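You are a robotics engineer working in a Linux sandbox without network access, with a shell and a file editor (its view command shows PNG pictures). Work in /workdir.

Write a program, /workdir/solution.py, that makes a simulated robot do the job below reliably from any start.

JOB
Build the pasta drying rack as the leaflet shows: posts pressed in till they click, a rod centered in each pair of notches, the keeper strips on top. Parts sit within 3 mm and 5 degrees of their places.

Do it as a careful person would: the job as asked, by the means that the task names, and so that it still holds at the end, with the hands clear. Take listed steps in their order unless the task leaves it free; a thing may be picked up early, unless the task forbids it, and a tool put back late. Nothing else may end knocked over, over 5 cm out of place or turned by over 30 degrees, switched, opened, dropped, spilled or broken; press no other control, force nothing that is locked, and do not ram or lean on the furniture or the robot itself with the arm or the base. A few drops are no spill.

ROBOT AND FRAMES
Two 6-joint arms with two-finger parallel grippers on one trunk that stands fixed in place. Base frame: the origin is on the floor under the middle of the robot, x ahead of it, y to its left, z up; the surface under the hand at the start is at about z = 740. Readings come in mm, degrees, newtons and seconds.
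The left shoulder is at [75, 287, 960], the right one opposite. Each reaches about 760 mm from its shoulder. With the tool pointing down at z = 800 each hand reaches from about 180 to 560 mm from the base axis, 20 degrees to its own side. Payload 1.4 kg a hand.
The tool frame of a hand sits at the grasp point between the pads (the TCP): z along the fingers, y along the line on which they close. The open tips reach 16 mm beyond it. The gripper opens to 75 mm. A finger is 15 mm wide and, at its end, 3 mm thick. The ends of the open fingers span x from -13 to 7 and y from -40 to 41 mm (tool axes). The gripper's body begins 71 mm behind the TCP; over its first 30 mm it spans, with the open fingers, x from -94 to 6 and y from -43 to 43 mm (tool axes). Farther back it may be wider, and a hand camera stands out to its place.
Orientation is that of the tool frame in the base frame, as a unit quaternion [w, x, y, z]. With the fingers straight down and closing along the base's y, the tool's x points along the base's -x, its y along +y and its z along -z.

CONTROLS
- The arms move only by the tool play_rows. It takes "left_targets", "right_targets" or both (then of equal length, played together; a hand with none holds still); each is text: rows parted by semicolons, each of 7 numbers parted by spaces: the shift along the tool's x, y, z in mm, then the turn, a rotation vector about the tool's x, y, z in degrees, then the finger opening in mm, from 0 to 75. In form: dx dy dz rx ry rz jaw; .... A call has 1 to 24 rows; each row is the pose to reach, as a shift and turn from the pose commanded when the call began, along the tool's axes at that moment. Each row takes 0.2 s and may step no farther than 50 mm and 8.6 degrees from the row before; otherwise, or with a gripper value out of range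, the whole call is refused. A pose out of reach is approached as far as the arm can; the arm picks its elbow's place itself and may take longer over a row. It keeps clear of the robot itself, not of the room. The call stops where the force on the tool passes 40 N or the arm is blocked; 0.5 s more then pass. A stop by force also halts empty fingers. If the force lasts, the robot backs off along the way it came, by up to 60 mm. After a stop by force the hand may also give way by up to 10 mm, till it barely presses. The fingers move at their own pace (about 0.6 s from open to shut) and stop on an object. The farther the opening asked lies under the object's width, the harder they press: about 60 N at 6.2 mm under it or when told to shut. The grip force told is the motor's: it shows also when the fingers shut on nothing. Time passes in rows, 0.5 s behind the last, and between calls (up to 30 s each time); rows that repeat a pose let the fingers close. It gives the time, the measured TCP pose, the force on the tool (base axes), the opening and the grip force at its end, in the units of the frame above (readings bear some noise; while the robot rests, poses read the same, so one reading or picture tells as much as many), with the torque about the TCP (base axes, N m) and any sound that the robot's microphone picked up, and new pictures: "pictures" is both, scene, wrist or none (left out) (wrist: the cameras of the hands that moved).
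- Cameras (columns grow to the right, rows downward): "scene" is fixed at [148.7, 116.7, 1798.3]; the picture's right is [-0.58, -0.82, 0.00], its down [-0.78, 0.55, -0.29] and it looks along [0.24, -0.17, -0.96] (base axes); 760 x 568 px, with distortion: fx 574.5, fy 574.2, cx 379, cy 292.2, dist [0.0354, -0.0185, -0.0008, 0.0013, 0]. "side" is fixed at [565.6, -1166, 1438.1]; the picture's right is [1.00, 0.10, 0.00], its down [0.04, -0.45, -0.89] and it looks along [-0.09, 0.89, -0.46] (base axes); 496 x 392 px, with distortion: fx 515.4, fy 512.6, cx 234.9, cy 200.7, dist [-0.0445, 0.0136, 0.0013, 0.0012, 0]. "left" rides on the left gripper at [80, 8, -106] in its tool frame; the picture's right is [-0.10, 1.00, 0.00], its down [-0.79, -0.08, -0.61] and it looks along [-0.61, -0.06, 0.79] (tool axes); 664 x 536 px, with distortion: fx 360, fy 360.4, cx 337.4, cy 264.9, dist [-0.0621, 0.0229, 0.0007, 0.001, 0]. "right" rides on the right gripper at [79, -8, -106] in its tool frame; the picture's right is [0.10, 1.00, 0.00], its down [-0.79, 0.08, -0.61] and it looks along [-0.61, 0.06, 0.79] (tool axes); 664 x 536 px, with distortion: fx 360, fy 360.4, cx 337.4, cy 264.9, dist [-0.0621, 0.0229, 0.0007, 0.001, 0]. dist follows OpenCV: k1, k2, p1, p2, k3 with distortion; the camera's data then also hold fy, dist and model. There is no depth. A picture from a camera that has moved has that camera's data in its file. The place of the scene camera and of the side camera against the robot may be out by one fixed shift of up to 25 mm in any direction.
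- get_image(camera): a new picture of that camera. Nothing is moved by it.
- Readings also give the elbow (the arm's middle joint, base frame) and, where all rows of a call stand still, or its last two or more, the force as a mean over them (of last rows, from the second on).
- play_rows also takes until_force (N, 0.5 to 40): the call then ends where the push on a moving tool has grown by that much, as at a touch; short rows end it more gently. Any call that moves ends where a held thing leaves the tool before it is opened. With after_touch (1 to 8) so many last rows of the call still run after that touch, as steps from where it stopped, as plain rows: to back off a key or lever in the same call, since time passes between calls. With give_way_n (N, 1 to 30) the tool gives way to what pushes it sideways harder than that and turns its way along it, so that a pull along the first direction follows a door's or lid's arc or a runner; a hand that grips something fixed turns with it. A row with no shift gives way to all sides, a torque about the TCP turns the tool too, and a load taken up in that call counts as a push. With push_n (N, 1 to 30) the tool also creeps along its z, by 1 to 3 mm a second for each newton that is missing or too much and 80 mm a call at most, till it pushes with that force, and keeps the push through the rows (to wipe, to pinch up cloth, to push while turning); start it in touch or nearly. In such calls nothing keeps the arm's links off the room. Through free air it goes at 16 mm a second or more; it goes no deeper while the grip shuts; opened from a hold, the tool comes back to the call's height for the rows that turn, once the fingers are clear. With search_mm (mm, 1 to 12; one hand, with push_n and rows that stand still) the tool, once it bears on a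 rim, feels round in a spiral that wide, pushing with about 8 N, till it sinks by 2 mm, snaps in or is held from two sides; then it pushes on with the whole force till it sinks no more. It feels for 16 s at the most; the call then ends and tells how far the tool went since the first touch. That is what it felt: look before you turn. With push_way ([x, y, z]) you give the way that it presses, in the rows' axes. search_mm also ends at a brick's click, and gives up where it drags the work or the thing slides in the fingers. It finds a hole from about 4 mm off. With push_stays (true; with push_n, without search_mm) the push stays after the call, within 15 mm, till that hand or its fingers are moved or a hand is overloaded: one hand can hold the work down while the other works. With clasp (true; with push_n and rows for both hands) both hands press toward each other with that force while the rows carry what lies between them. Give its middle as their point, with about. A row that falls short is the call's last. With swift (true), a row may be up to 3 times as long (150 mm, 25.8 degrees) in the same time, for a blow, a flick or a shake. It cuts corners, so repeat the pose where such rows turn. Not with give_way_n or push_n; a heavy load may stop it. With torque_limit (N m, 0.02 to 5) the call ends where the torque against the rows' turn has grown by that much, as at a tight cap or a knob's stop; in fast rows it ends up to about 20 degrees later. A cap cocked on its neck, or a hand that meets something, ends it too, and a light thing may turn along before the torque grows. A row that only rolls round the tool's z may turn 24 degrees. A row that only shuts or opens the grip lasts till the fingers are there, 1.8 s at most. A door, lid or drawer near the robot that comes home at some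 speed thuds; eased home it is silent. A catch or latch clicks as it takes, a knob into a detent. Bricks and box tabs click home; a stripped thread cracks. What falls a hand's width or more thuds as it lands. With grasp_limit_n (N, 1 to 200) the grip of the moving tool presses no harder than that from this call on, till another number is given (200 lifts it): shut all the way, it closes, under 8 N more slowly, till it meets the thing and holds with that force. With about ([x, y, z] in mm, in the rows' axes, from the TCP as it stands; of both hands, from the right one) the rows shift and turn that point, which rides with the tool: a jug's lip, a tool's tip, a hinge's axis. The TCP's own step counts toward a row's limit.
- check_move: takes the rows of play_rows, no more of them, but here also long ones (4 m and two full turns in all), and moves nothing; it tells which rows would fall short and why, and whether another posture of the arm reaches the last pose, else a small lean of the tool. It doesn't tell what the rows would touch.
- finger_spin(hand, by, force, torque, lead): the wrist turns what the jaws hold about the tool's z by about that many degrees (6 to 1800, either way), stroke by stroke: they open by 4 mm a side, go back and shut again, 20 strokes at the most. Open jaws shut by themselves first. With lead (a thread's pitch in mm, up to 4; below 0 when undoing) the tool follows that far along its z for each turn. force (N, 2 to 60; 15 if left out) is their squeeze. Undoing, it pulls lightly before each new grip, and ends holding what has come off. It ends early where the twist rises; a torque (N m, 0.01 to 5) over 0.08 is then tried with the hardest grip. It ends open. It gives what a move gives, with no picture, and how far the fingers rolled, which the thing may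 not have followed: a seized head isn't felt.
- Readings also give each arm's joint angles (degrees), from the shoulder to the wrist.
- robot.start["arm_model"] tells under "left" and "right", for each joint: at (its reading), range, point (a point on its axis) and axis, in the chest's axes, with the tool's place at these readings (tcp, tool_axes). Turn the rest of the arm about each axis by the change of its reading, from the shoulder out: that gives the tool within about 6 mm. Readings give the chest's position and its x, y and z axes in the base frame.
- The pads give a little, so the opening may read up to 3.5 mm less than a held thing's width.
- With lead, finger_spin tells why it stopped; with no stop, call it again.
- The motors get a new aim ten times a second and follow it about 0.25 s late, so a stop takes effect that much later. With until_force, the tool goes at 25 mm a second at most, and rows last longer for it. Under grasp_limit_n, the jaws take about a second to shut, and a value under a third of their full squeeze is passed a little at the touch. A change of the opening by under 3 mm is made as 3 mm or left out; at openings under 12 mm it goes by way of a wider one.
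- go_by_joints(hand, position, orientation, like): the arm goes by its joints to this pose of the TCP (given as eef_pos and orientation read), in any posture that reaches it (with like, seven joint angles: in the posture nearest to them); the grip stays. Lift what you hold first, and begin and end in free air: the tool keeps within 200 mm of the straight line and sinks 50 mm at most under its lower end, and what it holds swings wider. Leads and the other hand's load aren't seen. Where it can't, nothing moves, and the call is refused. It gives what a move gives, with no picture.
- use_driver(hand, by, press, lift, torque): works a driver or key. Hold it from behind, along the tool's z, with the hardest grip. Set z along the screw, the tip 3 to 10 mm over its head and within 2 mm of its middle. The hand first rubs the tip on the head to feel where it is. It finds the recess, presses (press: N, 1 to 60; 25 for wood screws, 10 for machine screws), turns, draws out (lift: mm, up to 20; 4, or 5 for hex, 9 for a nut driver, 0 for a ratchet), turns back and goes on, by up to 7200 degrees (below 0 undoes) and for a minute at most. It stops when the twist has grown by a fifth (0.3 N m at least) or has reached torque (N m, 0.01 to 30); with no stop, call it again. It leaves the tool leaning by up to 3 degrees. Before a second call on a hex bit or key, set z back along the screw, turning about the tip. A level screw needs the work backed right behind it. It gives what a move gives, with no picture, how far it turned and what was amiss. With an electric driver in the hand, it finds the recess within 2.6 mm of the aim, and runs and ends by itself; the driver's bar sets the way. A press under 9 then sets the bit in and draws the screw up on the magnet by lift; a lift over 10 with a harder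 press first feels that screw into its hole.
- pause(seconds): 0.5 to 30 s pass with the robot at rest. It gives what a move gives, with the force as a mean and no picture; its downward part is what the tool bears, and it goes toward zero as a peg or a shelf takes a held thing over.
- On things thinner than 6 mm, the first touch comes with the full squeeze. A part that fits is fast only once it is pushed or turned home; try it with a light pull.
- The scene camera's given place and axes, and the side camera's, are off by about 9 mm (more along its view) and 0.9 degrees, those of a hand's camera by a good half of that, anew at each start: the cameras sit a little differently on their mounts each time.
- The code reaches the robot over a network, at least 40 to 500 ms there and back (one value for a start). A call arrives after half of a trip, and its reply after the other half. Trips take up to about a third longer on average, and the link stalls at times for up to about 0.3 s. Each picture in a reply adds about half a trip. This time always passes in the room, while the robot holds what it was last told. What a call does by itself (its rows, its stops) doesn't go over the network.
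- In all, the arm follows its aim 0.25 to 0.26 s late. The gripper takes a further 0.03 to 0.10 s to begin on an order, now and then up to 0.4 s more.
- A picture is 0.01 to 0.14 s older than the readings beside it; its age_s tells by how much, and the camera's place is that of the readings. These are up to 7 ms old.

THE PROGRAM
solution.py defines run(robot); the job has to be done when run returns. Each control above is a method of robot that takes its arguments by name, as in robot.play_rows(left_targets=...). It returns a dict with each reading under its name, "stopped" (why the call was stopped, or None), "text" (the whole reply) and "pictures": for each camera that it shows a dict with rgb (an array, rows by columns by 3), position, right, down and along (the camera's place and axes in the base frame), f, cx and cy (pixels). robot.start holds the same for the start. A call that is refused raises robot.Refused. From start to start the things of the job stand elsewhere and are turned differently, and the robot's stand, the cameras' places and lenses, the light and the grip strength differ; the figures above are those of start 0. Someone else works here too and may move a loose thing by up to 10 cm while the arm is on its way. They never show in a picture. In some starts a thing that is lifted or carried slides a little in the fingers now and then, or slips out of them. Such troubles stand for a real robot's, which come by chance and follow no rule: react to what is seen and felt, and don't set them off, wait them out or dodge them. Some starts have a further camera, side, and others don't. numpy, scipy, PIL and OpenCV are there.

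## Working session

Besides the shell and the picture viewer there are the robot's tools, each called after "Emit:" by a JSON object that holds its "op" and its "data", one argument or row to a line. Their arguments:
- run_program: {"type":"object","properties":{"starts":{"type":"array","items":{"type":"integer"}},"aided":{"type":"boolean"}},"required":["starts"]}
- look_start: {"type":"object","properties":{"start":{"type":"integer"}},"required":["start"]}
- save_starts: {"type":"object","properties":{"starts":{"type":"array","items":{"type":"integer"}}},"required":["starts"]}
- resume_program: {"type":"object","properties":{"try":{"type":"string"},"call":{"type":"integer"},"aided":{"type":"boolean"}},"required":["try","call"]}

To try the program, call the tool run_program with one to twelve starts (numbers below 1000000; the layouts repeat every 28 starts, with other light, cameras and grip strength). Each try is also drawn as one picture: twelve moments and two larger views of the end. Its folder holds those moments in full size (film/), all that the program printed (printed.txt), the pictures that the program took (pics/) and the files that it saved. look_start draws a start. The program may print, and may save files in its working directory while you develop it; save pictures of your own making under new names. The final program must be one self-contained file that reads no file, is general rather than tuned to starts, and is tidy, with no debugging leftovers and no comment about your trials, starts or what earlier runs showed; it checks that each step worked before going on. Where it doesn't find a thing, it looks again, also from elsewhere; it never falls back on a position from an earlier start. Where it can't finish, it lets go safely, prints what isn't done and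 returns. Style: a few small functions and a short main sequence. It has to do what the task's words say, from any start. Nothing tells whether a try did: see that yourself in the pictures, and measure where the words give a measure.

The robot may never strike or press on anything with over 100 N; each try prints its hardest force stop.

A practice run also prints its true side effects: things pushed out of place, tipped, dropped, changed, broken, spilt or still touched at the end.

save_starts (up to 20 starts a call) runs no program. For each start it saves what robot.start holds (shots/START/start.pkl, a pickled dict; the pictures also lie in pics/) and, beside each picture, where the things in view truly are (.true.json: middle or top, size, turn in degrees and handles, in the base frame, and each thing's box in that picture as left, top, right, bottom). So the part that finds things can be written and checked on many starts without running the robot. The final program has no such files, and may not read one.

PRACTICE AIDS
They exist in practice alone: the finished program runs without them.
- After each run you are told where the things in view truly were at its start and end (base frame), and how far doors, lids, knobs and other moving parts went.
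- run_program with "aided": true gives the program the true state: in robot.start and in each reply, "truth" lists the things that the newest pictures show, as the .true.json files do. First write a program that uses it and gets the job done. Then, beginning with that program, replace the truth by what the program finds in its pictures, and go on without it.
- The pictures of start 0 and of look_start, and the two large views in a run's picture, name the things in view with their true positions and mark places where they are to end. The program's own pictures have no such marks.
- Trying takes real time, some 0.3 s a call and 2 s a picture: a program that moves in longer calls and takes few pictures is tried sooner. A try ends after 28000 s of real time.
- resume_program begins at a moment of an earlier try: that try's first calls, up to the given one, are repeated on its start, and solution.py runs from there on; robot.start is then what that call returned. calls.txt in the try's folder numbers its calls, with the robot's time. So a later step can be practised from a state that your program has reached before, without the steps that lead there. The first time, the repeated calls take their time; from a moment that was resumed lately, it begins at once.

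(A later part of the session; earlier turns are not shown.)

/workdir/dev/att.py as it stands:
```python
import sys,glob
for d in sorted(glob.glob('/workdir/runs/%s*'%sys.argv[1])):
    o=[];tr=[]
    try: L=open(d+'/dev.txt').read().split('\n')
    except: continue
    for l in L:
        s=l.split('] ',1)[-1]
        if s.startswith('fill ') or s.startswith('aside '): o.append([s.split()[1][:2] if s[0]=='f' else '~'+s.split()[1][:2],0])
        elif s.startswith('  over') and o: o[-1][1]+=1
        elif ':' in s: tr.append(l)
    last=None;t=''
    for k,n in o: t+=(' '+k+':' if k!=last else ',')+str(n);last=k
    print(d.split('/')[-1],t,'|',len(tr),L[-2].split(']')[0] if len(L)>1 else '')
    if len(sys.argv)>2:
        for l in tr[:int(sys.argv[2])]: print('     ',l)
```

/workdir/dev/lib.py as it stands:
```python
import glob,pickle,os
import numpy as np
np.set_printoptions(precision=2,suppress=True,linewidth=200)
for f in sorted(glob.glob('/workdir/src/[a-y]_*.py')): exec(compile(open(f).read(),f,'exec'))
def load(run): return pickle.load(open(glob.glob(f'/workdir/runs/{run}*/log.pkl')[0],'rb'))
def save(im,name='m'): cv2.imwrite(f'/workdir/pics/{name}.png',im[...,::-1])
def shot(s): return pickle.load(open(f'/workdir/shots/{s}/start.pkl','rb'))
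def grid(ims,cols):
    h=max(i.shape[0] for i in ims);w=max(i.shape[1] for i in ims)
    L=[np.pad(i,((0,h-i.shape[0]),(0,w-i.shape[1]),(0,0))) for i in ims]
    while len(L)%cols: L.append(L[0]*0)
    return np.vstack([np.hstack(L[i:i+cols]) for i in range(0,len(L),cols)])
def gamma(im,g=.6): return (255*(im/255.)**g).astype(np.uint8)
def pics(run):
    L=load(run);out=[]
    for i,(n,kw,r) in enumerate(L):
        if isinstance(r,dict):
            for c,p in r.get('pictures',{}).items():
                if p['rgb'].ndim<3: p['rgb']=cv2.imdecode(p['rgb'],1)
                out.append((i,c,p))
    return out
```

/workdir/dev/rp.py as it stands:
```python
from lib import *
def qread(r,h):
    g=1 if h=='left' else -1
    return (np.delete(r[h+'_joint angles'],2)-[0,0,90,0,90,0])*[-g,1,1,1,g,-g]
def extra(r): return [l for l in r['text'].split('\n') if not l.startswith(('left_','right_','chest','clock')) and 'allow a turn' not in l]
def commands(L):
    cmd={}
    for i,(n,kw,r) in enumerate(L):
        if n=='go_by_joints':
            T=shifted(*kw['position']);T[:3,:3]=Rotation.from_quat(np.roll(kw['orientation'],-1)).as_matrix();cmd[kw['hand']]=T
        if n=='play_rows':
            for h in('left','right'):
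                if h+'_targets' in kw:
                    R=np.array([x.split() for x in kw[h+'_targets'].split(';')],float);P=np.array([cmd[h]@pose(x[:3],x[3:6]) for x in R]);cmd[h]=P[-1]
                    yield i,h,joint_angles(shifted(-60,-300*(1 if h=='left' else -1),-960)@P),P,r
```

Emit:
{"op": "run_program", "data": {
  "starts": [46,52,53,42,47,41,38,45,50,29,30,43],
  "aided": true
}}

```text
start 46: the program ran to its end; ended at 1261 s after 807 calls; force stops 0; side effects: none; picture: runs/017_start46/film.png
truly, at the start (base frame, mm): pasta rack base middle [616.0, -8.0, 753.0], turned -91.0 degrees; notched rail middle [407.0, -3.0, 751.0], turned -92.0 degrees; keeper strip middle [480.0, -56.0, 746.0], turned 85.0 degrees; notched rail middle [331.0, -25.0, 751.0], turned -94.0 degrees; keeper strip middle [497.0, -282.0, 746.0], turned -6.0 degrees; drying rod middle [351.0, 385.0, 758.0], turned -107.0 degrees; drying rod middle [385.0, 374.0, 758.0], turned -107.0 degrees; drying rod middle [418.0, 364.0, 758.0], turned -107.0 degrees; drying rod middle [452.0, 354.0, 758.0], turned -107.0 degrees; drying rod middle [483.0, 344.0, 758.0], turned -107.0 degrees; drying rod middle [519.0, 333.0, 758.0], turned -107.0 degrees; drying rod middle [552.0, 323.0, 758.0], turned -107.0 degrees; drying rod middle [583.0, 313.0, 758.0], turned -107.0 degrees; drying rod middle [619.0, 302.0, 758.0], turned -107.0 degrees; rack post middle [349.0, -387.0, 872.0], turned -102.0 degrees; rack post middle [417.0, -401.0, 872.0], turned -102.0 degrees
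truly, at the end (base frame, mm): pasta rack base middle [392.0, -10.0, 753.0], turned -90.0 degrees; notched rail middle [330.0, -10.0, 968.0], turned -90.0 degrees; keeper strip middle [453.0, -10.0, 985.0], turned 90.0 degrees; notched rail middle [454.0, -11.0, 968.0], turned -90.0 degrees; keeper strip middle [330.0, -9.0, 985.0], turned 90.0 degrees; drying rod middle [392.0, -10.0, 972.0], turned 180.0 degrees; drying rod middle [390.0, -107.0, 972.0], turned 180.0 degrees; drying rod middle [389.0, -139.0, 972.0], turned 180.0 degrees; drying rod middle [390.0, -74.0, 972.0], turned 180.0 degrees; drying rod middle [391.0, -42.0, 972.0], turned 180.0 degrees; drying rod middle [391.0, 22.0, 972.0], turned 180.0 degrees; drying rod middle [393.0, 54.0, 972.0], turned 180.0 degrees; drying rod middle [391.0, 86.0, 972.0], turned 180.0 degrees; drying rod middle [392.0, 118.0, 973.0], turned 180.0 degrees; rack post middle [452.0, -170.0, 875.0], turned -70.0 degrees; rack post middle [328.0, -169.0, 875.0], turned -70.0 degrees
The rack is built. | troubles 0 real 2470 cpu 181

start 52: the program ran to its end; ended at 1208 s after 759 calls; force stops 0; side effects: none; picture: runs/017_start52/film.png
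truly, at the start (base frame, mm): pasta rack base middle [463.0, 156.0, 753.0], turned -81.0 degrees; notched rail middle [293.0, 164.0, 751.0], turned -88.0 degrees; keeper strip middle [439.0, -71.0, 746.0], turned 0.0 degrees; notched rail middle [236.0, 180.0, 751.0], turned -88.0 degrees; keeper strip middle [401.0, -114.0, 746.0], turned -1.0 degrees; drying rod middle [305.0, 484.0, 758.0], turned -90.0 degrees; drying rod middle [340.0, 484.0, 758.0], turned -90.0 degrees; drying rod middle [375.0, 484.0, 758.0], turned -90.0 degrees; drying rod middle [410.0, 484.0, 758.0], turned -90.0 degrees; drying rod middle [443.0, 484.0, 758.0], turned -90.0 degrees; drying rod middle [480.0, 484.0, 758.0], turned -90.0 degrees; drying rod middle [515.0, 483.0, 758.0], turned -90.0 degrees; drying rod middle [548.0, 483.0, 758.0], turned -90.0 degrees; drying rod middle [585.0, 483.0, 758.0], turned -90.0 degrees; rack post middle [386.0, -223.0, 872.0], turned -108.0 degrees; rack post middle [453.0, -244.0, 872.0], turned -108.0 degrees
truly, at the end (base frame, mm): pasta rack base middle [347.0, 165.0, 753.0], turned -91.0 degrees; notched rail middle [409.0, 164.0, 968.0], turned -91.0 degrees; keeper strip middle [409.0, 164.0, 985.0], turned 89.0 degrees; notched rail middle [285.0, 166.0, 968.0], turned -91.0 degrees; keeper strip middle [285.0, 167.0, 985.0], turned 89.0 degrees; drying rod middle [346.0, 198.0, 972.0], turned 179.0 degrees; drying rod middle [346.0, 69.0, 973.0], turned 179.0 degrees; drying rod middle [343.0, 37.0, 972.0], turned 179.0 degrees; drying rod middle [349.0, 261.0, 973.0], turned 179.0 degrees; drying rod middle [347.0, 165.0, 972.0], turned 179.0 degrees; drying rod middle [345.0, 101.0, 973.0], turned 179.0 degrees; drying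 rod middle [346.0, 133.0, 972.0], turned 179.0 degrees; drying rod middle [347.0, 230.0, 972.0], turned 179.0 degrees; drying rod middle [349.0, 294.0, 973.0], turned 179.0 degrees; rack post middle [288.0, 327.0, 875.0], turned -34.0 degrees; rack post middle [281.0, 7.0, 875.0], turned -88.0 degrees
The rack is built. | troubles 0 real 2324 cpu 173

start 53: the program ran to its end; ended at 1276 s after 795 calls; force stops 0; side effects: none; picture: runs/017_start53/film.png
truly, at the start (base frame, mm): pasta rack base middle [462.0, 159.0, 753.0], turned -83.0 degrees; notched rail middle [281.0, 216.0, 751.0], turned -91.0 degrees; keeper strip middle [440.0, -81.0, 746.0], turned 0.0 degrees; notched rail middle [227.0, 267.0, 751.0], turned -90.0 degrees; keeper strip middle [422.0, -332.0, 746.0], turned 171.0 degrees; drying rod middle [321.0, 538.0, 758.0], turned -93.0 degrees; drying rod middle [356.0, 536.0, 758.0], turned -93.0 degrees; drying rod middle [391.0, 534.0, 758.0], turned -93.0 degrees; drying rod middle [425.0, 532.0, 758.0], turned -93.0 degrees; drying rod middle [458.0, 530.0, 758.0], turned -93.0 degrees; drying rod middle [495.0, 528.0, 758.0], turned -93.0 degrees; drying rod middle [530.0, 526.0, 758.0], turned -93.0 degrees; drying rod middle [563.0, 524.0, 758.0], turned -93.0 degrees; drying rod middle [600.0, 522.0, 758.0], turned -93.0 degrees; rack post middle [433.0, -223.0, 872.0], turned -83.0 degrees; rack post middle [502.0, -214.0, 872.0], turned -83.0 degrees
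truly, at the end (base frame, mm): pasta rack base middle [356.0, 160.0, 753.0], turned -88.0 degrees; notched rail middle [294.0, 157.0, 968.0], turned -88.0 degrees; keeper strip middle [418.0, 163.0, 985.0], turned -88.0 degrees; notched rail middle [418.0, 162.0, 968.0], turned -88.0 degrees; keeper strip middle [294.0, 158.0, 985.0], turned -88.0 degrees; drying rod middle [358.0, 95.0, 972.0], turned -178.0 degrees; drying rod middle [361.0, 31.0, 972.0], turned -178.0 degrees; drying rod middle [359.0, 63.0, 973.0], turned -178.0 degrees; drying rod middle [357.0, 127.0, 972.0], turned -178.0 degrees; drying rod middle [355.0, 159.0, 972.0], turned -178.0 degrees; drying rod middle [356.0, 191.0, 972.0], turned -178.0 degrees; drying rod middle [354.0, 224.0, 972.0], turned -178.0 degrees; drying rod middle [352.0, 255.0, 972.0], turned -178.0 degrees; drying rod middle [352.0, 287.0, 972.0], turned -178.0 degrees; rack post middle [288.0, 317.0, 875.0], turned -72.0 degrees; rack post middle [299.0, -2.0, 875.0], turned -58.0 degrees
The rack is built. | troubles 0 real 2506 cpu 192

start 42: the program ran to its end; ended at 1298 s after 791 calls; force stops 0; side effects: none; picture: runs/017_start42/film.png
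truly, at the start (base frame, mm): pasta rack base middle [463.0, 167.0, 753.0], turned -83.0 degrees; notched rail middle [299.0, 149.0, 751.0], turned -92.0 degrees; keeper strip middle [436.0, -79.0, 746.0], turned 7.0 degrees; notched rail middle [240.0, 186.0, 751.0], turned -87.0 degrees; keeper strip middle [219.0, -193.0, 746.0], turned -87.0 degrees; drying rod middle [288.0, 494.0, 758.0], turned -88.0 degrees; drying rod middle [323.0, 496.0, 758.0], turned -88.0 degrees; drying rod middle [358.0, 497.0, 758.0], turned -88.0 degrees; drying rod middle [393.0, 498.0, 758.0], turned -88.0 degrees; drying rod middle [425.0, 500.0, 758.0], turned -88.0 degrees; drying rod middle [463.0, 501.0, 758.0], turned -88.0 degrees; drying rod middle [498.0, 503.0, 758.0], turned -88.0 degrees; drying rod middle [530.0, 504.0, 758.0], turned -88.0 degrees; drying rod middle [568.0, 506.0, 758.0], turned -88.0 degrees; rack post middle [361.0, -225.0, 872.0], turned -77.0 degrees; rack post middle [429.0, -209.0, 872.0], turned -77.0 degrees
truly, at the end (base frame, mm): pasta rack base middle [354.0, 167.0, 753.0], turned -88.0 degrees; notched rail middle [416.0, 169.0, 968.0], turned -88.0 degrees; keeper strip middle [416.0, 168.0, 985.0], turned -88.0 degrees; notched rail middle [292.0, 165.0, 968.0], turned -88.0 degrees; keeper strip middle [292.0, 166.0, 985.0], turned -88.0 degrees; drying rod middle [352.0, 263.0, 973.0], turned -178.0 degrees; drying rod middle [356.0, 71.0, 973.0], turned -178.0 degrees; drying rod middle [359.0, 39.0, 972.0], turned -178.0 degrees; drying rod middle [353.0, 199.0, 973.0], turned -178.0 degrees; drying rod middle [354.0, 135.0, 972.0], turned -178.0 degrees; drying rod middle [356.0, 104.0, 972.0], turned -178.0 degrees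; drying rod middle [355.0, 167.0, 972.0], turned -178.0 degrees; drying rod middle [351.0, 231.0, 972.0], turned -178.0 degrees; drying rod middle [350.0, 296.0, 973.0], turned -178.0 degrees; rack post middle [287.0, 325.0, 875.0], turned 13.0 degrees; rack post middle [297.0, 5.0, 875.0], turned -60.0 degrees
The rack is built. | troubles 0 real 2472 cpu 184

start 47: the program ran to its end; ended at 1316 s after 787 calls; force stops 0; side effects: none; picture: runs/017_start47/film.png
truly, at the start (base frame, mm): pasta rack base middle [526.0, -47.0, 753.0], turned -95.0 degrees; notched rail middle [323.0, -66.0, 751.0], turned -94.0 degrees; keeper strip middle [462.0, -285.0, 746.0], turned -1.0 degrees; notched rail middle [266.0, 56.0, 751.0], turned -89.0 degrees; keeper strip middle [497.0, -330.0, 746.0], turned 2.0 degrees; drying rod middle [325.0, 360.0, 758.0], turned -97.0 degrees; drying rod middle [360.0, 356.0, 758.0], turned -97.0 degrees; drying rod middle [395.0, 352.0, 758.0], turned -97.0 degrees; drying rod middle [430.0, 348.0, 758.0], turned -97.0 degrees; drying rod middle [462.0, 344.0, 758.0], turned -97.0 degrees; drying rod middle [499.0, 340.0, 758.0], turned -97.0 degrees; drying rod middle [534.0, 336.0, 758.0], turned -97.0 degrees; drying rod middle [566.0, 332.0, 758.0], turned -97.0 degrees; drying rod middle [603.0, 327.0, 758.0], turned -97.0 degrees; rack post middle [373.0, -466.0, 872.0], turned -85.0 degrees; rack post middle [443.0, -459.0, 872.0], turned -85.0 degrees
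truly, at the end (base frame, mm): pasta rack base middle [358.0, -45.0, 753.0], turned -90.0 degrees; notched rail middle [296.0, -44.0, 968.0], turned -90.0 degrees; keeper strip middle [296.0, -45.0, 985.0], turned 90.0 degrees; notched rail middle [420.0, -44.0, 968.0], turned -90.0 degrees; keeper strip middle [420.0, -45.0, 985.0], turned 90.0 degrees; drying rod middle [359.0, -44.0, 972.0], turned -180.0 degrees; drying rod middle [358.0, -141.0, 972.0], turned -180.0 degrees; drying rod middle [360.0, -173.0, 972.0], turned -180.0 degrees; drying rod middle [359.0, -109.0, 972.0], turned -180.0 degrees; drying rod middle [360.0, -76.0, 972.0], turned -180.0 degrees; drying rod middle [358.0, -13.0, 973.0], turned -180.0 degrees; drying rod middle [357.0, 19.0, 972.0], turned -180.0 degrees; drying rod middle [357.0, 52.0, 972.0], turned -180.0 degrees; drying rod middle [357.0, 84.0, 972.0], turned -180.0 degrees; rack post middle [420.0, 116.0, 875.0], turned 1.0 degrees; rack post middle [297.0, -205.0, 875.0], turned -42.0 degrees
The rack is built. | troubles 0 real 2523 cpu 172

start 41: the program ran to its end; ended at 684 s after 336 calls; force stops 0; side effects: none; picture: runs/017_start41/film.png
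truly, at the start (base frame, mm): pasta rack base middle [376.0, 157.0, 753.0], turned -93.0 degrees; notched rail middle [246.0, 160.0, 751.0], turned -90.0 degrees; keeper strip middle [406.0, -77.0, 746.0], turned -4.0 degrees; notched rail middle [173.0, 183.0, 751.0], turned 89.0 degrees; keeper strip middle [415.0, -134.0, 746.0], turned 2.0 degrees; drying rod middle [225.0, 531.0, 758.0], turned -101.0 degrees; drying rod middle [260.0, 524.0, 758.0], turned -101.0 degrees; drying rod middle [294.0, 518.0, 758.0], turned -101.0 degrees; drying rod middle [328.0, 511.0, 758.0], turned -101.0 degrees; drying rod middle [360.0, 504.0, 758.0], turned -101.0 degrees; drying rod middle [397.0, 497.0, 758.0], turned -101.0 degrees; drying rod middle [431.0, 490.0, 758.0], turned -101.0 degrees; drying rod middle [463.0, 484.0, 758.0], turned -101.0 degrees; drying rod middle [500.0, 477.0, 758.0], turned -101.0 degrees; rack post middle [325.0, -257.0, 872.0], turned -83.0 degrees; rack post middle [394.0, -249.0, 872.0], turned -83.0 degrees
truly, at the end (base frame, mm): pasta rack base middle [376.0, 157.0, 753.0], turned -93.0 degrees; notched rail middle [439.0, 153.0, 968.0], turned -93.0 degrees; keeper strip middle [406.0, -77.0, 746.0], turned -4.0 degrees; notched rail middle [173.0, 183.0, 751.0], turned 89.0 degrees; keeper strip middle [415.0, -134.0, 746.0], turned 2.0 degrees; drying rod middle [225.0, 531.0, 758.0], turned -101.0 degrees; drying rod middle [260.0, 524.0, 758.0], turned -101.0 degrees; drying rod middle [294.0, 518.0, 758.0], turned -101.0 degrees; drying rod middle [328.0, 511.0, 758.0], turned -101.0 degrees; drying rod middle [360.0, 504.0, 758.0], turned -101.0 degrees; drying rod middle [397.0, 497.0, 758.0], turned -101.0 degrees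; drying rod middle [431.0, 490.0, 758.0], turned -101.0 degrees; drying rod middle [463.0, 484.0, 758.0], turned -101.0 degrees; drying rod middle [500.0, 477.0, 758.0], turned -101.0 degrees; rack post middle [323.0, 320.0, 875.0], turned 17.0 degrees; rack post middle [447.0, 313.0, 875.0], turned -53.0 degrees
Not done: 1 rails to place, 9 rods to place, 2 strips to place | troubles 6 real 1257 cpu 148

start 38: the program ran to its end; ended at 1500 s after 777 calls; force stops 0; side effects: none; picture: runs/017_start38/film.png
truly, at the start (base frame, mm): pasta rack base middle [454.0, 179.0, 753.0], turned -85.0 degrees; notched rail middle [315.0, 186.0, 751.0], turned -93.0 degrees; keeper strip middle [415.0, -71.0, 746.0], turned -7.0 degrees; notched rail middle [263.0, 214.0, 751.0], turned -91.0 degrees; keeper strip middle [415.0, -140.0, 746.0], turned -3.0 degrees; drying rod middle [234.0, 527.0, 758.0], turned -89.0 degrees; drying rod middle [269.0, 527.0, 758.0], turned -89.0 degrees; drying rod middle [304.0, 528.0, 758.0], turned -89.0 degrees; drying rod middle [339.0, 529.0, 758.0], turned -89.0 degrees; drying rod middle [371.0, 529.0, 758.0], turned -89.0 degrees; drying rod middle [409.0, 530.0, 758.0], turned -89.0 degrees; drying rod middle [444.0, 531.0, 758.0], turned -89.0 degrees; drying rod middle [476.0, 531.0, 758.0], turned -89.0 degrees; drying rod middle [514.0, 532.0, 758.0], turned -89.0 degrees; rack post middle [325.0, -265.0, 872.0], turned -86.0 degrees; rack post middle [395.0, -260.0, 872.0], turned -86.0 degrees
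truly, at the end (base frame, mm): pasta rack base middle [359.0, 188.0, 753.0], turned -90.0 degrees; notched rail middle [422.0, 187.0, 968.0], turned -90.0 degrees; keeper strip middle [422.0, 187.0, 985.0], turned -90.0 degrees; notched rail middle [298.0, 188.0, 968.0], turned -90.0 degrees; keeper strip middle [297.0, 189.0, 985.0], turned 90.0 degrees; drying rod middle [360.0, 315.0, 973.0], turned 180.0 degrees; drying rod middle [360.0, 283.0, 972.0], turned 180.0 degrees; drying rod middle [360.0, 219.0, 972.0], turned 180.0 degrees; drying rod middle [358.0, 59.0, 972.0], turned 180.0 degrees; drying rod middle [358.0, 91.0, 972.0], turned 180.0 degrees; drying rod middle [360.0, 124.0, 972.0], turned 180.0 degrees; drying rod middle [360.0, 155.0, 972.0], turned 180.0 degrees; drying rod middle [360.0, 187.0, 972.0], turned 180.0 degrees; drying rod middle [360.0, 252.0, 972.0], turned 180.0 degrees; rack post middle [298.0, 348.0, 875.0], turned -50.0 degrees; rack post middle [422.0, 348.0, 875.0], turned 10.0 degrees
The rack is built. | troubles 0 real 2710 cpu 176

start 45: the program ran to its end; ended at 1631 s after 772 calls; force stops 0; side effects: none; picture: runs/017_start45/film.png
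truly, at the start (base frame, mm): pasta rack base middle [367.0, 15.0, 753.0], turned -92.0 degrees; notched rail middle [242.0, -16.0, 751.0], turned -88.0 degrees; keeper strip middle [439.0, -237.0, 746.0], turned 1.0 degrees; notched rail middle [177.0, 22.0, 751.0], turned -86.0 degrees; keeper strip middle [388.0, -289.0, 746.0], turned -1.0 degrees; drying rod middle [206.0, 377.0, 758.0], turned -97.0 degrees; drying rod middle [241.0, 372.0, 758.0], turned -97.0 degrees; drying rod middle [275.0, 367.0, 758.0], turned -97.0 degrees; drying rod middle [310.0, 363.0, 758.0], turned -97.0 degrees; drying rod middle [342.0, 359.0, 758.0], turned -97.0 degrees; drying rod middle [379.0, 354.0, 758.0], turned -97.0 degrees; drying rod middle [414.0, 349.0, 758.0], turned -97.0 degrees; drying rod middle [446.0, 345.0, 758.0], turned -97.0 degrees; drying rod middle [483.0, 340.0, 758.0], turned -97.0 degrees; rack post middle [283.0, -374.0, 872.0], turned -86.0 degrees; rack post middle [353.0, -369.0, 872.0], turned -86.0 degrees
truly, at the end (base frame, mm): pasta rack base middle [367.0, 15.0, 753.0], turned -92.0 degrees; notched rail middle [429.0, 13.0, 968.0], turned -92.0 degrees; keeper strip middle [429.0, 13.0, 985.0], turned 88.0 degrees; notched rail middle [306.0, 18.0, 968.0], turned -92.0 degrees; keeper strip middle [306.0, 16.0, 985.0], turned 88.0 degrees; drying rod middle [371.0, 143.0, 973.0], turned 178.0 degrees; drying rod middle [370.0, 111.0, 972.0], turned 178.0 degrees; drying rod middle [369.0, 79.0, 972.0], turned 178.0 degrees; drying rod middle [362.0, -113.0, 972.0], turned 178.0 degrees; drying rod middle [363.0, -81.0, 972.0], turned 178.0 degrees; drying rod middle [364.0, -49.0, 972.0], turned 178.0 degrees; drying rod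 middle [365.0, -17.0, 972.0], turned 178.0 degrees; drying rod middle [366.0, 15.0, 972.0], turned 178.0 degrees; drying rod middle [368.0, 47.0, 972.0], turned 178.0 degrees; rack post middle [423.0, -148.0, 875.0], turned -53.0 degrees; rack post middle [435.0, 172.0, 875.0], turned 9.0 degrees
The rack is built. | troubles 4 real 2884 cpu 222

start 50: the program ran to its end; ended at 1617 s after 812 calls; force stops 0; side effects: none; picture: runs/017_start50/film.png
truly, at the start (base frame, mm): pasta rack base middle [479.0, 139.0, 753.0], turned -90.0 degrees; notched rail middle [356.0, 108.0, 751.0], turned -89.0 degrees; keeper strip middle [483.0, -124.0, 746.0], turned -3.0 degrees; notched rail middle [291.0, 100.0, 751.0], turned -97.0 degrees; keeper strip middle [449.0, -184.0, 746.0], turned 4.0 degrees; drying rod middle [283.0, 482.0, 758.0], turned -88.0 degrees; drying rod middle [318.0, 483.0, 758.0], turned -88.0 degrees; drying rod middle [353.0, 484.0, 758.0], turned -88.0 degrees; drying rod middle [388.0, 485.0, 758.0], turned -88.0 degrees; drying rod middle [420.0, 486.0, 758.0], turned -88.0 degrees; drying rod middle [458.0, 487.0, 758.0], turned -88.0 degrees; drying rod middle [492.0, 488.0, 758.0], turned -88.0 degrees; drying rod middle [525.0, 489.0, 758.0], turned -88.0 degrees; drying rod middle [562.0, 490.0, 758.0], turned -88.0 degrees; rack post middle [448.0, -260.0, 872.0], turned -96.0 degrees; rack post middle [517.0, -268.0, 872.0], turned -96.0 degrees
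truly, at the end (base frame, mm): pasta rack base middle [361.0, 141.0, 753.0], turned -90.0 degrees; notched rail middle [422.0, 141.0, 968.0], turned -90.0 degrees; keeper strip middle [423.0, 141.0, 985.0], turned 90.0 degrees; notched rail middle [299.0, 140.0, 968.0], turned -90.0 degrees; keeper strip middle [298.0, 141.0, 985.0], turned 90.0 degrees; drying rod middle [360.0, 236.0, 973.0], turned -180.0 degrees; drying rod middle [360.0, 76.0, 972.0], turned -180.0 degrees; drying rod middle [361.0, 44.0, 972.0], turned -180.0 degrees; drying rod middle [360.0, 13.0, 972.0], turned 180.0 degrees; drying rod middle [360.0, 140.0, 972.0], turned -180.0 degrees; drying rod middle [360.0, 108.0, 972.0], turned -180.0 degrees; drying rod middle [359.0, 172.0, 972.0], turned -180.0 degrees; drying rod middle [359.0, 205.0, 972.0], turned -180.0 degrees; drying rod middle [361.0, 269.0, 972.0], turned -180.0 degrees; rack post middle [299.0, 301.0, 875.0], turned -72.0 degrees; rack post middle [299.0, -19.0, 875.0], turned -60.0 degrees
The rack is built. | troubles 0 real 2853 cpu 169

start 29: the program ran to its end; ended at 1443 s after 889 calls; force stops 0; side effects: none; picture: runs/017_start29/film.png
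truly, at the start (base frame, mm): pasta rack base middle [443.0, 60.0, 753.0], turned -89.0 degrees; notched rail middle [315.0, 38.0, 751.0], turned -89.0 degrees; keeper strip middle [399.0, -185.0, 746.0], turned -2.0 degrees; notched rail middle [241.0, 37.0, 751.0], turned -90.0 degrees; keeper strip middle [478.0, -274.0, 746.0], turned -7.0 degrees; drying rod middle [233.0, 422.0, 758.0], turned -85.0 degrees; drying rod middle [268.0, 426.0, 758.0], turned -85.0 degrees; drying rod middle [303.0, 429.0, 758.0], turned -85.0 degrees; drying rod middle [337.0, 432.0, 758.0], turned -85.0 degrees; drying rod middle [370.0, 435.0, 758.0], turned -85.0 degrees; drying rod middle [407.0, 439.0, 758.0], turned -85.0 degrees; drying rod middle [442.0, 442.0, 758.0], turned -85.0 degrees; drying rod middle [474.0, 445.0, 758.0], turned -85.0 degrees; drying rod middle [512.0, 448.0, 758.0], turned -85.0 degrees; rack post middle [266.0, -367.0, 872.0], turned -95.0 degrees; rack post middle [336.0, -373.0, 872.0], turned -95.0 degrees
truly, at the end (base frame, mm): pasta rack base middle [357.0, 58.0, 753.0], turned -89.0 degrees; notched rail middle [420.0, 59.0, 968.0], turned -89.0 degrees; keeper strip middle [295.0, 57.0, 985.0], turned 91.0 degrees; notched rail middle [295.0, 57.0, 968.0], turned -89.0 degrees; keeper strip middle [419.0, 59.0, 985.0], turned 91.0 degrees; drying rod middle [355.0, 186.0, 972.0], turned -179.0 degrees; drying rod middle [357.0, 154.0, 972.0], turned -179.0 degrees; drying rod middle [356.0, 122.0, 972.0], turned -179.0 degrees; drying rod middle [359.0, -70.0, 972.0], turned -179.0 degrees; drying rod middle [358.0, -38.0, 972.0], turned -179.0 degrees; drying rod middle [358.0, -6.0, 972.0], turned -179.0 degrees; drying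 rod middle [358.0, 26.0, 972.0], turned -179.0 degrees; drying rod middle [357.0, 58.0, 972.0], turned -179.0 degrees; drying rod middle [356.0, 90.0, 972.0], turned -179.0 degrees; rack post middle [422.0, -101.0, 875.0], turned -59.0 degrees; rack post middle [416.0, 219.0, 875.0], turned 21.0 degrees
The rack is built. | troubles 1 real 2852 cpu 231

start 30: the program ran to its end; ended at 1251 s after 766 calls; force stops 0; side effects: none; picture: runs/017_start30/film.png
truly, at the start (base frame, mm): pasta rack base middle [516.0, 125.0, 753.0], turned -83.0 degrees; notched rail middle [366.0, 85.0, 751.0], turned 88.0 degrees; keeper strip middle [466.0, -129.0, 746.0], turned 1.0 degrees; notched rail middle [312.0, 130.0, 751.0], turned -92.0 degrees; keeper strip middle [470.0, -176.0, 746.0], turned -1.0 degrees; drying rod middle [306.0, 511.0, 758.0], turned -98.0 degrees; drying rod middle [341.0, 506.0, 758.0], turned -98.0 degrees; drying rod middle [375.0, 500.0, 758.0], turned -98.0 degrees; drying rod middle [410.0, 495.0, 758.0], turned -98.0 degrees; drying rod middle [442.0, 491.0, 758.0], turned -98.0 degrees; drying rod middle [479.0, 485.0, 758.0], turned -98.0 degrees; drying rod middle [514.0, 480.0, 758.0], turned -98.0 degrees; drying rod middle [546.0, 475.0, 758.0], turned -98.0 degrees; drying rod middle [583.0, 470.0, 758.0], turned -98.0 degrees; rack post middle [352.0, -261.0, 872.0], turned -108.0 degrees; rack post middle [419.0, -282.0, 872.0], turned -108.0 degrees
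truly, at the end (base frame, mm): pasta rack base middle [348.0, 125.0, 753.0], turned -88.0 degrees; notched rail middle [410.0, 127.0, 968.0], turned 92.0 degrees; keeper strip middle [409.0, 128.0, 985.0], turned 92.0 degrees; notched rail middle [286.0, 123.0, 968.0], turned -88.0 degrees; keeper strip middle [286.0, 123.0, 985.0], turned 92.0 degrees; drying rod middle [347.0, 125.0, 973.0], turned -178.0 degrees; drying rod middle [351.0, 30.0, 972.0], turned -178.0 degrees; drying rod middle [351.0, -2.0, 972.0], turned -178.0 degrees; drying rod middle [349.0, 61.0, 973.0], turned -178.0 degrees; drying rod middle [348.0, 93.0, 972.0], turned -178.0 degrees; drying rod middle [346.0, 157.0, 972.0], turned -178.0 degrees; drying rod middle [345.0, 189.0, 972.0], turned -178.0 degrees; drying rod middle [345.0, 221.0, 972.0], turned -178.0 degrees; drying rod middle [343.0, 253.0, 972.0], turned -178.0 degrees; rack post middle [281.0, 283.0, 875.0], turned -22.0 degrees; rack post middle [415.0, -33.0, 875.0], turned -69.0 degrees
The rack is built. | troubles 0 real 2383 cpu 175

start 43: the program ran to its end; ended at 1394 s after 608 calls; force stops 0; side effects: none; picture: runs/017_start43/film.png
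truly, at the start (base frame, mm): pasta rack base middle [449.0, 25.0, 753.0], turned -97.0 degrees; notched rail middle [289.0, 6.0, 751.0], turned -87.0 degrees; keeper strip middle [388.0, -206.0, 746.0], turned 1.0 degrees; notched rail middle [227.0, 28.0, 751.0], turned -93.0 degrees; keeper strip middle [404.0, -259.0, 746.0], turned 1.0 degrees; drying rod middle [281.0, 369.0, 758.0], turned -93.0 degrees; drying rod middle [316.0, 367.0, 758.0], turned -93.0 degrees; drying rod middle [351.0, 365.0, 758.0], turned -93.0 degrees; drying rod middle [386.0, 363.0, 758.0], turned -93.0 degrees; drying rod middle [418.0, 361.0, 758.0], turned -93.0 degrees; drying rod middle [456.0, 359.0, 758.0], turned -93.0 degrees; drying rod middle [491.0, 357.0, 758.0], turned -93.0 degrees; drying rod middle [523.0, 356.0, 758.0], turned -93.0 degrees; drying rod middle [561.0, 353.0, 758.0], turned -93.0 degrees; rack post middle [375.0, -387.0, 872.0], turned -87.0 degrees; rack post middle [445.0, -383.0, 872.0], turned -87.0 degrees
truly, at the end (base frame, mm): pasta rack base middle [358.0, 35.0, 753.0], turned -92.0 degrees; notched rail middle [449.0, 355.0, 775.0], turned -16.0 degrees; keeper strip middle [388.0, -206.0, 746.0], turned 1.0 degrees; notched rail middle [419.0, 34.0, 968.0], turned -92.0 degrees; keeper strip middle [404.0, -259.0, 746.0], turned 1.0 degrees; drying rod middle [281.0, 369.0, 758.0], turned -93.0 degrees; drying rod middle [316.0, 367.0, 758.0], turned -93.0 degrees; drying rod middle [351.0, 365.0, 758.0], turned -93.0 degrees; drying rod middle [386.0, 363.0, 758.0], turned -93.0 degrees; drying rod middle [418.0, 361.0, 758.0], turned -93.0 degrees; drying rod middle [456.0, 359.0, 758.0], turned -93.0 degrees; drying rod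 middle [491.0, 357.0, 758.0], turned -93.0 degrees; drying rod middle [523.0, 356.0, 758.0], turned -93.0 degrees; drying rod middle [561.0, 353.0, 758.0], turned -93.0 degrees; rack post middle [415.0, -127.0, 875.0], turned -40.0 degrees; rack post middle [291.0, -123.0, 875.0], turned -32.0 degrees
Not done: 1 rails to place, 9 rods to place, 2 strips to place | troubles 6 real 2376 cpu 292
```

```bash
cd /workdir/dev; export PYTHONPATH=$PYTHONPATH:/workdir/dev OMP_NUM_THREADS=1 OPENBLAS_NUM_THREADS=1; python att.py 017 7; cp -r ../src ../src_017
```

```text
017_start29  po:2,1 ~ra:0,0 po:1,2 ra:1,1 ro:1,2,1,2,2,1,1,1,1 st:7,1,1 | 1 [889 1443
      [819 1325] fill: a strip does not sit right
017_start30  po:2,1 ~ra:0,0 po:1,2 ra:1,1 ro:1,2,1,1,1,1,1,1,1 st:1,1 | 0 [766 1251
017_start38  po:1,1 ~ra:0,0 po:1,2 ra:1,1 ro:1,1,1,1,2,2,1,1,2 st:1,1 | 0 [777 1500
017_start41  po:1,1,1,1 ra:1 ~ra:0,0,0,0,0,0 | 7 [336 683
      [289 538] fill: a rail is not where it was
      [298 568] fill: a rail is not where it was
      [306 594] fill: a rail is not where it was
      [315 621] fill: a rail is not where it was
      [324 648] fill: a rail is not where it was
      [332 672] fill: a rail is not where it was
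      [336 683] Not done: 1 rails to place, 9 rods to place, 2 strips to place
017_start42  po:1,1 ~ra:0,0 po:3,2 ra:1,1 ro:1,1,1,1,2,1,1,2,1 st:1,1 | 0 [791 1298
017_start43  po:2,1 ~ra:0,0 po:1,2 ra:1,0 | 7 [608 1394
      [381 688] fill: a move ended early: stopped in row 7 (left hand): the held thing left the tool; the commanded pose is now the measured one
      [413 782] fill: no way to bring a rail to its place
      [444 875] fill: no way to bring a rail to its place
      [477 978] fill: no way to bring a rail to its place
      [510 1091] fill: no way to bring a rail to its place
      [543 1195] fill: no way to bring a rail to its place
      [608 1394] Not done: 1 rails to place, 9 rods to place, 2 strips to place
017_start45  po:1,1,1,1 ra:1 ~ra:0,0,0,0,0 ra:1 ro:2,1,1,1,1,1,5,1,2 st:1,1 | 4 [772 1631
      [273 613] fill: a rail is not where it was
      [282 645] fill: a rail is not where it was
      [291 676] fill: a rail is not where it was
      [300 708] fill: a rail is not where it was
017_start46  po:1,1 ~ra:0,0 ~st:0 po:1,4 ra:1,1 ro:1,1,1,1,1,1,1,1,1 st:1,1 | 0 [807 1262
017_start47  po:1,1 ~ra:0,0 po:1,1 ra:1,1 ro:1,3,2,2,1,1,1,1,1 st:1,1 | 0 [787 1316
017_start50  po:1,1 ~ra:0,0 po:5,1 ra:1,1 ro:1,1,1,1,1,3,2,1,1 st:1,1 | 0 [812 1616
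017_start52  po:2,1 ~ra:0,0 po:3,1 ra:1,1 ro:1,1,1,1,1,1,1,1,1 st:1,1 | 0 [759 1208
017_start53  po:1,1 ~ra:0,0 po:2,1 ra:1,1 ro:2,1,1,1,1,2,3,1,1 st:1,1 | 0 [795 1276
```

```bash
cd /workdir/runs; grep -v '^\S* \S*   ' 017_start41/dev.txt | tail -22; echo; grep -v '^\S* \S*   ' 017_start43/dev.txt | tail -32; cat ../dev/why.py
```

```text
[68 130] fill post [-160.   62.] right 1.0 [175.   0.   0.] [-0.87  0.   -0.5 ] t 130.2
[107 198] press left 11.6 42.51149919961426 [-0.94 -0.17 -0.3 ]
[129 242] press right 14.2 32.90634528911876 [-0.94  0.   -0.34]
[144 266] berth [370.75 155.5 ] [370.75 155.5 ] 86.46121346516264 86.46121346516264 2.991171180902992 2.991171180902992 [ 140. -439.  827.  755.]
[144 266] fill post [160. -62.] left 3.5 [175.   0.   0.] [-0.5   0.   -0.87] t 266.4
[174 309] fill post [-160.  -62.] right 1.2 [175.   0.   0.] [-0.87  0.   -0.5 ] t 309.3
[215 384] press left 14.4 32.22302180869355 [-0.91  0.4  -0.14]
[237 437] press right 17.1 26.899583242812312 [-0.91  0.14 -0.4 ]
[251 458] fill rail [  0. -62.] right 7.4 [-88.77   0.     8.77] [ 0.71  0.   -0.71] t 458.4
[283 517] aside rail left 13.0 [342.55 434.86 775.11] 4.4
[289 538] fill: a rail is not where it was
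[293 550] aside rail left 14.3 [340.61 434.65 775.12] 5.5
[298 568] fill: a rail is not where it was
[301 578] aside rail left 15.2 [339.84 434.27 775.13] 6.8
[306 594] fill: a rail is not where it was
[310 606] aside rail left 16.8 [219.3  172.02 751.  ] 6.4
[315 621] fill: a rail is not where it was
[319 633] aside rail left 18.2 [338.5  433.97 775.13] 8.6
[324 648] fill: a rail is not where it was
[327 657] aside rail left 18.2 [195.19 157.43 751.  ] 9.9
[332 672] fill: a rail is not where it was
[336 683] Not done: 1 rails to place, 9 rods to place, 2 strips to place

[29 84] fill post [160.  62.] right 2.3 [175.   0.   0.] [-0.64  0.   -0.77] t 83.9
[67 137] fill post [-160.   62.] right 1.1 [175.   0.   0.] [-0.87  0.   -0.5 ] t 137.4
[105 205] press right 12.4 37.51204555234806 [-0.94  0.   -0.34]
[125 243] press left 12.5 37.52275665252402 [-0.94 -0.32 -0.12]
[139 267] berth [443.44  34.58] [350.    44.58] 84.11240968460835 89.11240841048767 3.024509277073429 18.223585679038802 [ 176. -577.  878.  617.]
[139 267] aside rail right 1.1 [ 415.29 -485.63  751.  ] 1.7
[162 313] aside rail left 0.3 [407.69 301.5  775.02] 2.1
[183 353] pull [(np.float64(4.5), array([70.,  0.,  0.]), array([-0.57, -0.53,  0.63])), (np.float64(5.2), array([50.,  0.,  0.]), array([-0.5 ,  0.66, -0.56]))]
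[217 410] pulled [-0.64 -2.44 -0.14 -0.05 -0.02 -0.17]
[217 410] fill post [160. -62.] right 2.5 [175.   0.   0.] [-0.64  0.   -0.77] t 410.4
[248 463] fill post [-160.  -62.] right 1.1 [175.   0.   0.] [-0.87  0.   -0.5 ] t 462.9
[299 545] press right 13.8 33.337936987673736 [-0.94  0.   -0.34]
[320 586] press left 13.2 35.653327749586694 [-0.94 -0.34 -0.06]
[336 612] fill rail [  0. -62.] right 3.2 [8.28 0.   9.2 ] [ 0.64  0.   -0.77] t 611.6
[366 657] fill rail [ 0. 62.] left 2.1 [-9.35  0.    9.5 ] [-0.57  0.   -0.82] t 656.9
[381 688] fill: a move ended early: stopped in row 7 (left hand): the held thing left the tool; the commanded pose is now the measured one
[413 782] fill: no way to bring a rail to its place
[444 875] fill: no way to bring a rail to its place
[477 978] fill: no way to bring a rail to its place
[510 1091] fill: no way to bring a rail to its place
[543 1195] fill: no way to bring a rail to its place
[608 1394] Not done: 1 rails to place, 9 rods to place, 2 strips to place
import numpy as np
from scipy.spatial.distance import cdist
def why(m,w,arm,q):
    out={}
    for n,b in w.fixtures.items(): out[n]=[(*b,False)]
    for k,p in enumerate(w.parts):
        if p.known and p is not arm.held: out[p.kind+str(k)]=[s for s in w.solids() if np.allclose(s[0],p.pose())]
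    mid,r=arm.balls(q,max(arm.width,arm.opening));mid=mid[0]
    if arm.held:
        b=arm.held.shape.balls();T=arm.shoulder.local@m.link_poses(q)[6]@np.linalg.inv(arm.pose())@arm.held.pose()
        mid,r=np.r_[mid,m.apply(T,b[:,:3])],np.r_[r,b[:,3]]
    res={}
    for n,s in out.items(): g=m.gaps(mid,s)-r;res[n]=(g.min(),g.argmin())
    g=m.gaps(mid,m.BODY)-r;res['body']=(g.min()-12,g.argmin())
    o=w.other(arm).all_balls();g=(cdist(mid,o[:,:3])-r[:,None]-o[:,3]).min(1);res['other']=(g.min()-25,g.argmin())
    g=(cdist(mid[m.FIRST_OF_HAND+2:],mid[:m.FIRST_OF_WRIST])-r[m.FIRST_OF_HAND+2:,None]-r[:m.FIRST_OF_WRIST]).min(1);res['own']=(g.min()-10,g.argmin())
    return ' '.join(f'{n}:{v:.0f}({i})' for n,(v,i) in sorted(res.items(),key=lambda t:t[1][0])[:3])
def patch(m):
    route=m.World.route
    def r2(w,arm,goal,*a,**k):
        way=route(w,arm,goal,*a,**k)
        if way is None and not a[0]:
            import traceback
            print('   NOROUTE',arm.name,[f.name for f in traceback.extract_stack()[-5:-1]],arm.joints.round(),why(m,w,arm,arm.joints),'->',np.round(goal),why(m,w,arm,goal),flush=True)
        return way
    m.World.route=r2
```

```bash
cd /workdir/runs; sed -n '/^\[283 /,/^\[306 /p' 017_start41/dev.txt | cut -c1-170 | head -40; cat ../dev/show.py; cat ../dev/replay.py
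```

```text
[283 517]   confirm rail ('left', 'right', 'scene') [[0, 0], [121, 99], [121, 111]] [491. 440.]
[283 517]   sits rail 0.55 -0.04 True
[283 517] aside rail left 13.0 [342.55 434.86 775.11] 4.4
[289 538]   confirm rail ('left', 'scene') [[313, 0], [88, 75]] [602. 555.]
[289 538]   confirm rail ('left', 'scene') [[313, 0], [89, 79]] [602. 556.]
[289 538]   confirm rail ('left', 'scene') [[313, 0], [82, 75]] [601. 554.]
[289 538] fill: a rail is not where it was
[293 550]    peak 1.74 [167. 185. 755.] 90
[293 550]    fit rail 108 0.89
[293 550]   sits post 0.09 0.19 True
[293 550]   sits post 0.24 0.07 True
[293 550]   sits post 0.16 0.4 True
[293 550]   sits post 0.16 0.06 True
[293 550]   sits rail 0.86 0.18 True
[293 550] aside rail left 14.3 [340.61 434.65 775.12] 5.5
[298 568]   confirm rail ('left', 'scene') [[321, 0], [89, 78]] [594. 548.]
[298 568]   confirm rail ('left', 'scene') [[321, 0], [89, 78]] [594. 548.]
[298 568]   confirm rail ('left', 'scene') [[327, 0], [82, 75]] [593. 547.]
[298 568] fill: a rail is not where it was
[301 578]    peak 1.7 [167. 185. 755.] 90
[301 578]    fit rail 108 0.89
[301 578]   sits post 0.08 0.19 True
[301 578]   sits post 0.24 0.05 True
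[301 578]   sits post 0.15 0.39 True
[301 578]   sits post 0.18 0.06 True
[301 578]   sits rail 0.97 0.26 True
[301 578] aside rail left 15.2 [339.84 434.27 775.13] 6.8
[306 594]   confirm rail ('left', 'scene') [[324, 0], [88, 76]] [591. 546.]
"""show.py run i j k ... : overlays of the fits for the pictures of these calls"""
from lib import *
import replay,sys
want=[int(a) for a in sys.argv[2:]];ims={}
def hook(m,v,i,t):
    for k in want:
        if np.array_equal(v.picture['rgb'][::50,::50],P[k]):
            im=replay.overlay(m,v);im=cv2.resize(im,(664,536),interpolation=cv2.INTER_AREA);cv2.putText(im,str(k),(5,25),0,.8,(255,255,0),2);ims[k]=im
P={i:p['rgb'][::50,::50] for i,c,p in pics(sys.argv[1]) if i in want}
replay.go(sys.argv[1],max(want)+4,hook)
for i,c,p in pics(sys.argv[1]):
    if i in want and i not in ims: ims[i]=cv2.resize(gamma(p['rgb'],.75),(664,536))
im=grid([ims[k] for k in want],3 if len(want)>4 else 2);save(im)
"""re-runs a try's own solution on its logged replies; hooks see every fit"""
import importlib.util,os,sys,glob,pickle,cv2,numpy as np
np.set_printoptions(precision=2,suppress=True,linewidth=200)
class End(BaseException): pass
class Replay:
    class Refused(Exception): pass
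    def __init__(s,run,stop=None):
        s.dir=glob.glob(f'/workdir/runs/{run}*')[0]
        s.L=pickle.load(open(s.dir+'/log.pkl','rb'));s.start=s.L[0][2];s.i=0;s.stop=stop or len(s.L)
    def __getattr__(s,name):
        def call(**kw):
            s.i+=1
            if s.i>=min(s.stop,len(s.L)): raise End
            n,k,r=s.L[s.i]
            if n!=name: print('DIVERGED at',s.i,n,name);raise End
            if isinstance(r,str): raise s.Refused(r)
            r=dict(r);r['pictures']={c:dict(p,rgb=cv2.imdecode(p['rgb'],1)) for c,p in r['pictures'].items()}
            return r
        return call
def module(path):
    sp=importlib.util.spec_from_file_location('sol',path);m=importlib.util.module_from_spec(sp);sp.loader.exec_module(m);return m
def overlay(m,v,parts=None,scale=1,g=.75):
    w=v.world;parts=parts or [p for p in w.parts if p.known]
    im=cv2.resize((255*np.minimum(v.image/255,1)**g).astype(np.uint8),None,fx=scale,fy=scale,interpolation=cv2.INTER_CUBIC)
    px,n,sort,owner,wt,J=v.edges(parts)
    if len(px):
        where,like=m.edge_candidates(v.image,px,n,sort,4);miss,tr=m.nearest_edges(where,like,.8);hit=(tr>.12)&(abs(miss)<1.3)
        for p,h in zip(px,hit): cv2.circle(im,tuple(np.round(((p+.5)*scale-.5)*8).astype(int)),8 if scale>1 else 5,(0,255,0) if h else (255,0,0),-1,cv2.LINE_AA,3)
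    return im
def go(run,stop=None,hook=None,path=None,quiet=True):
    r=Replay(run,stop);m=module(path or r.dir+'/solution.py');box={}
    init=m.World.__init__
    def init2(s,*a): box['w']=s;init(s,*a)
    m.World.__init__=init2
    fit=m.View.fit
    def fit2(s,*a,**k):
        t=fit(s,*a,**k)
        if hook: hook(m,s,r.i,t)
        return t
    m.View.fit=fit2
    if quiet: m.print=lambda *a,**k:None
    try: m.real_run(m.Spy(r))
    except End: pass
    except m.Trouble as e: print('Trouble',e)
    return m,box.get('w'),r
```

```bash
cd /workdir/runs; sed -n '/^\[366 /,/^\[413 /p' 017_start43/dev.txt | cut -c1-170 | grep -v 'sits' | head -120
```

```text
[366 657]   confirm rail ('left', 'right', 'scene') [[226, 217], [125, 88], [90, 79]] [460. 395.]
[366 657] fill rail [ 0. 62.] left 2.1 [-9.35  0.    9.5 ] [-0.57  0.   -0.82] t 656.9
[366 657]   watch right 33 9.1
[371 671]   confirm rail ('left', 'scene') [[196, 194], [82, 70]] [548. 503.]
[375 679]   grasp miss [ 0.68 -0.21  0.24  0.12  0.28  0.05]
[376 680]   shut [ 0.57 -0.07  0.22  0.08  0.27  0.04] 21.4
[379 682]   confirm rail ('left', 'scene') [[81, 79], [77, 66]] [547. 507.]
[379 682]   in hand [-9.28 -0.11  8.43] [-0.57 -0.   -0.82] 21.4
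[381 688] fill: a move ended early: stopped in row 7 (left hand): the held thing left the tool; the commanded pose is now the measured one
[385 695]    fit rail 110 0.27
[385 695]   watch left 303 4.6
[387 702]    fit rail 204 0.06
[387 702]   watch left 17 4.2
[389 707]    fit rail 260 0.05
[389 707]   watch left 118 4.7
[391 712]    fit rail 45 0.2
[391 712]   watch left 13 4.4
[393 717]    fit rail 134 0.21
[393 717]   watch left 276 4.6
[395 723]    fit rail 75 0.09
[395 723]   watch left 542 5.0
[398 733]    fit rail 53 0.0
[398 733]   watch left 91 4.8
[401 744]    fit rail 79 0.0
[401 744]   watch left 168 4.9
[404 754]    fit rail 49 0.07
[404 754]   watch left 39 4.6
[407 766]    fit rail 23 0.0
[407 766]   watch right 469 5.0
[409 771]    fit rail 28 0.0
[409 771]   watch right 392 7.4
[411 776]    fit rail 48 0.0
[411 776]   watch right 190 4.7
[413 782]    fit rail 0 0.0
```

```bash
cd /workdir/dev; export PYTHONPATH=$PYTHONPATH:/workdir/dev OMP_NUM_THREADS=1 OPENBLAS_NUM_THREADS=1; python show.py 017_start41 288 289 293 297 2>&1 | tail -3; cp ../pics/m.png ../pics/m41.png; python show.py 017_start43 378 385 387 389 391 393 2>&1 | tail -3; python calls.py 2>&1 | head -3; cat calls.py
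```

```text
Traceback (most recent call last):
  File "/workdir/dev/calls.py", line 3, in <module>
    L=load(sys.argv[1]);a,b=map(float,sys.argv[2:4]);t=0
from rp import *
import sys
L=load(sys.argv[1]);a,b=map(float,sys.argv[2:4]);t=0
for i,(n,kw,r) in enumerate(L):
    if isinstance(r,dict): t=r.get('clock',t)
    if a<=t<=b:
        if isinstance(r,str): print(i,n,'REFUSED',r[:200]);continue
        if n=='get_image': print(i,'img',kw['camera'],end='; ');continue
        if n!='play_rows': print(i,t,n,extra(r))
        for h in('left','right'):
            if h+'_targets' in kw: print(i,t,h,kw[h+'_targets'].count(';')+1,r[h+'_eef_pos'],r[h+'_gripper_width'],r[h+'_contact_force'],[e for e in extra(r) if 'so far' not in e] or '')
```

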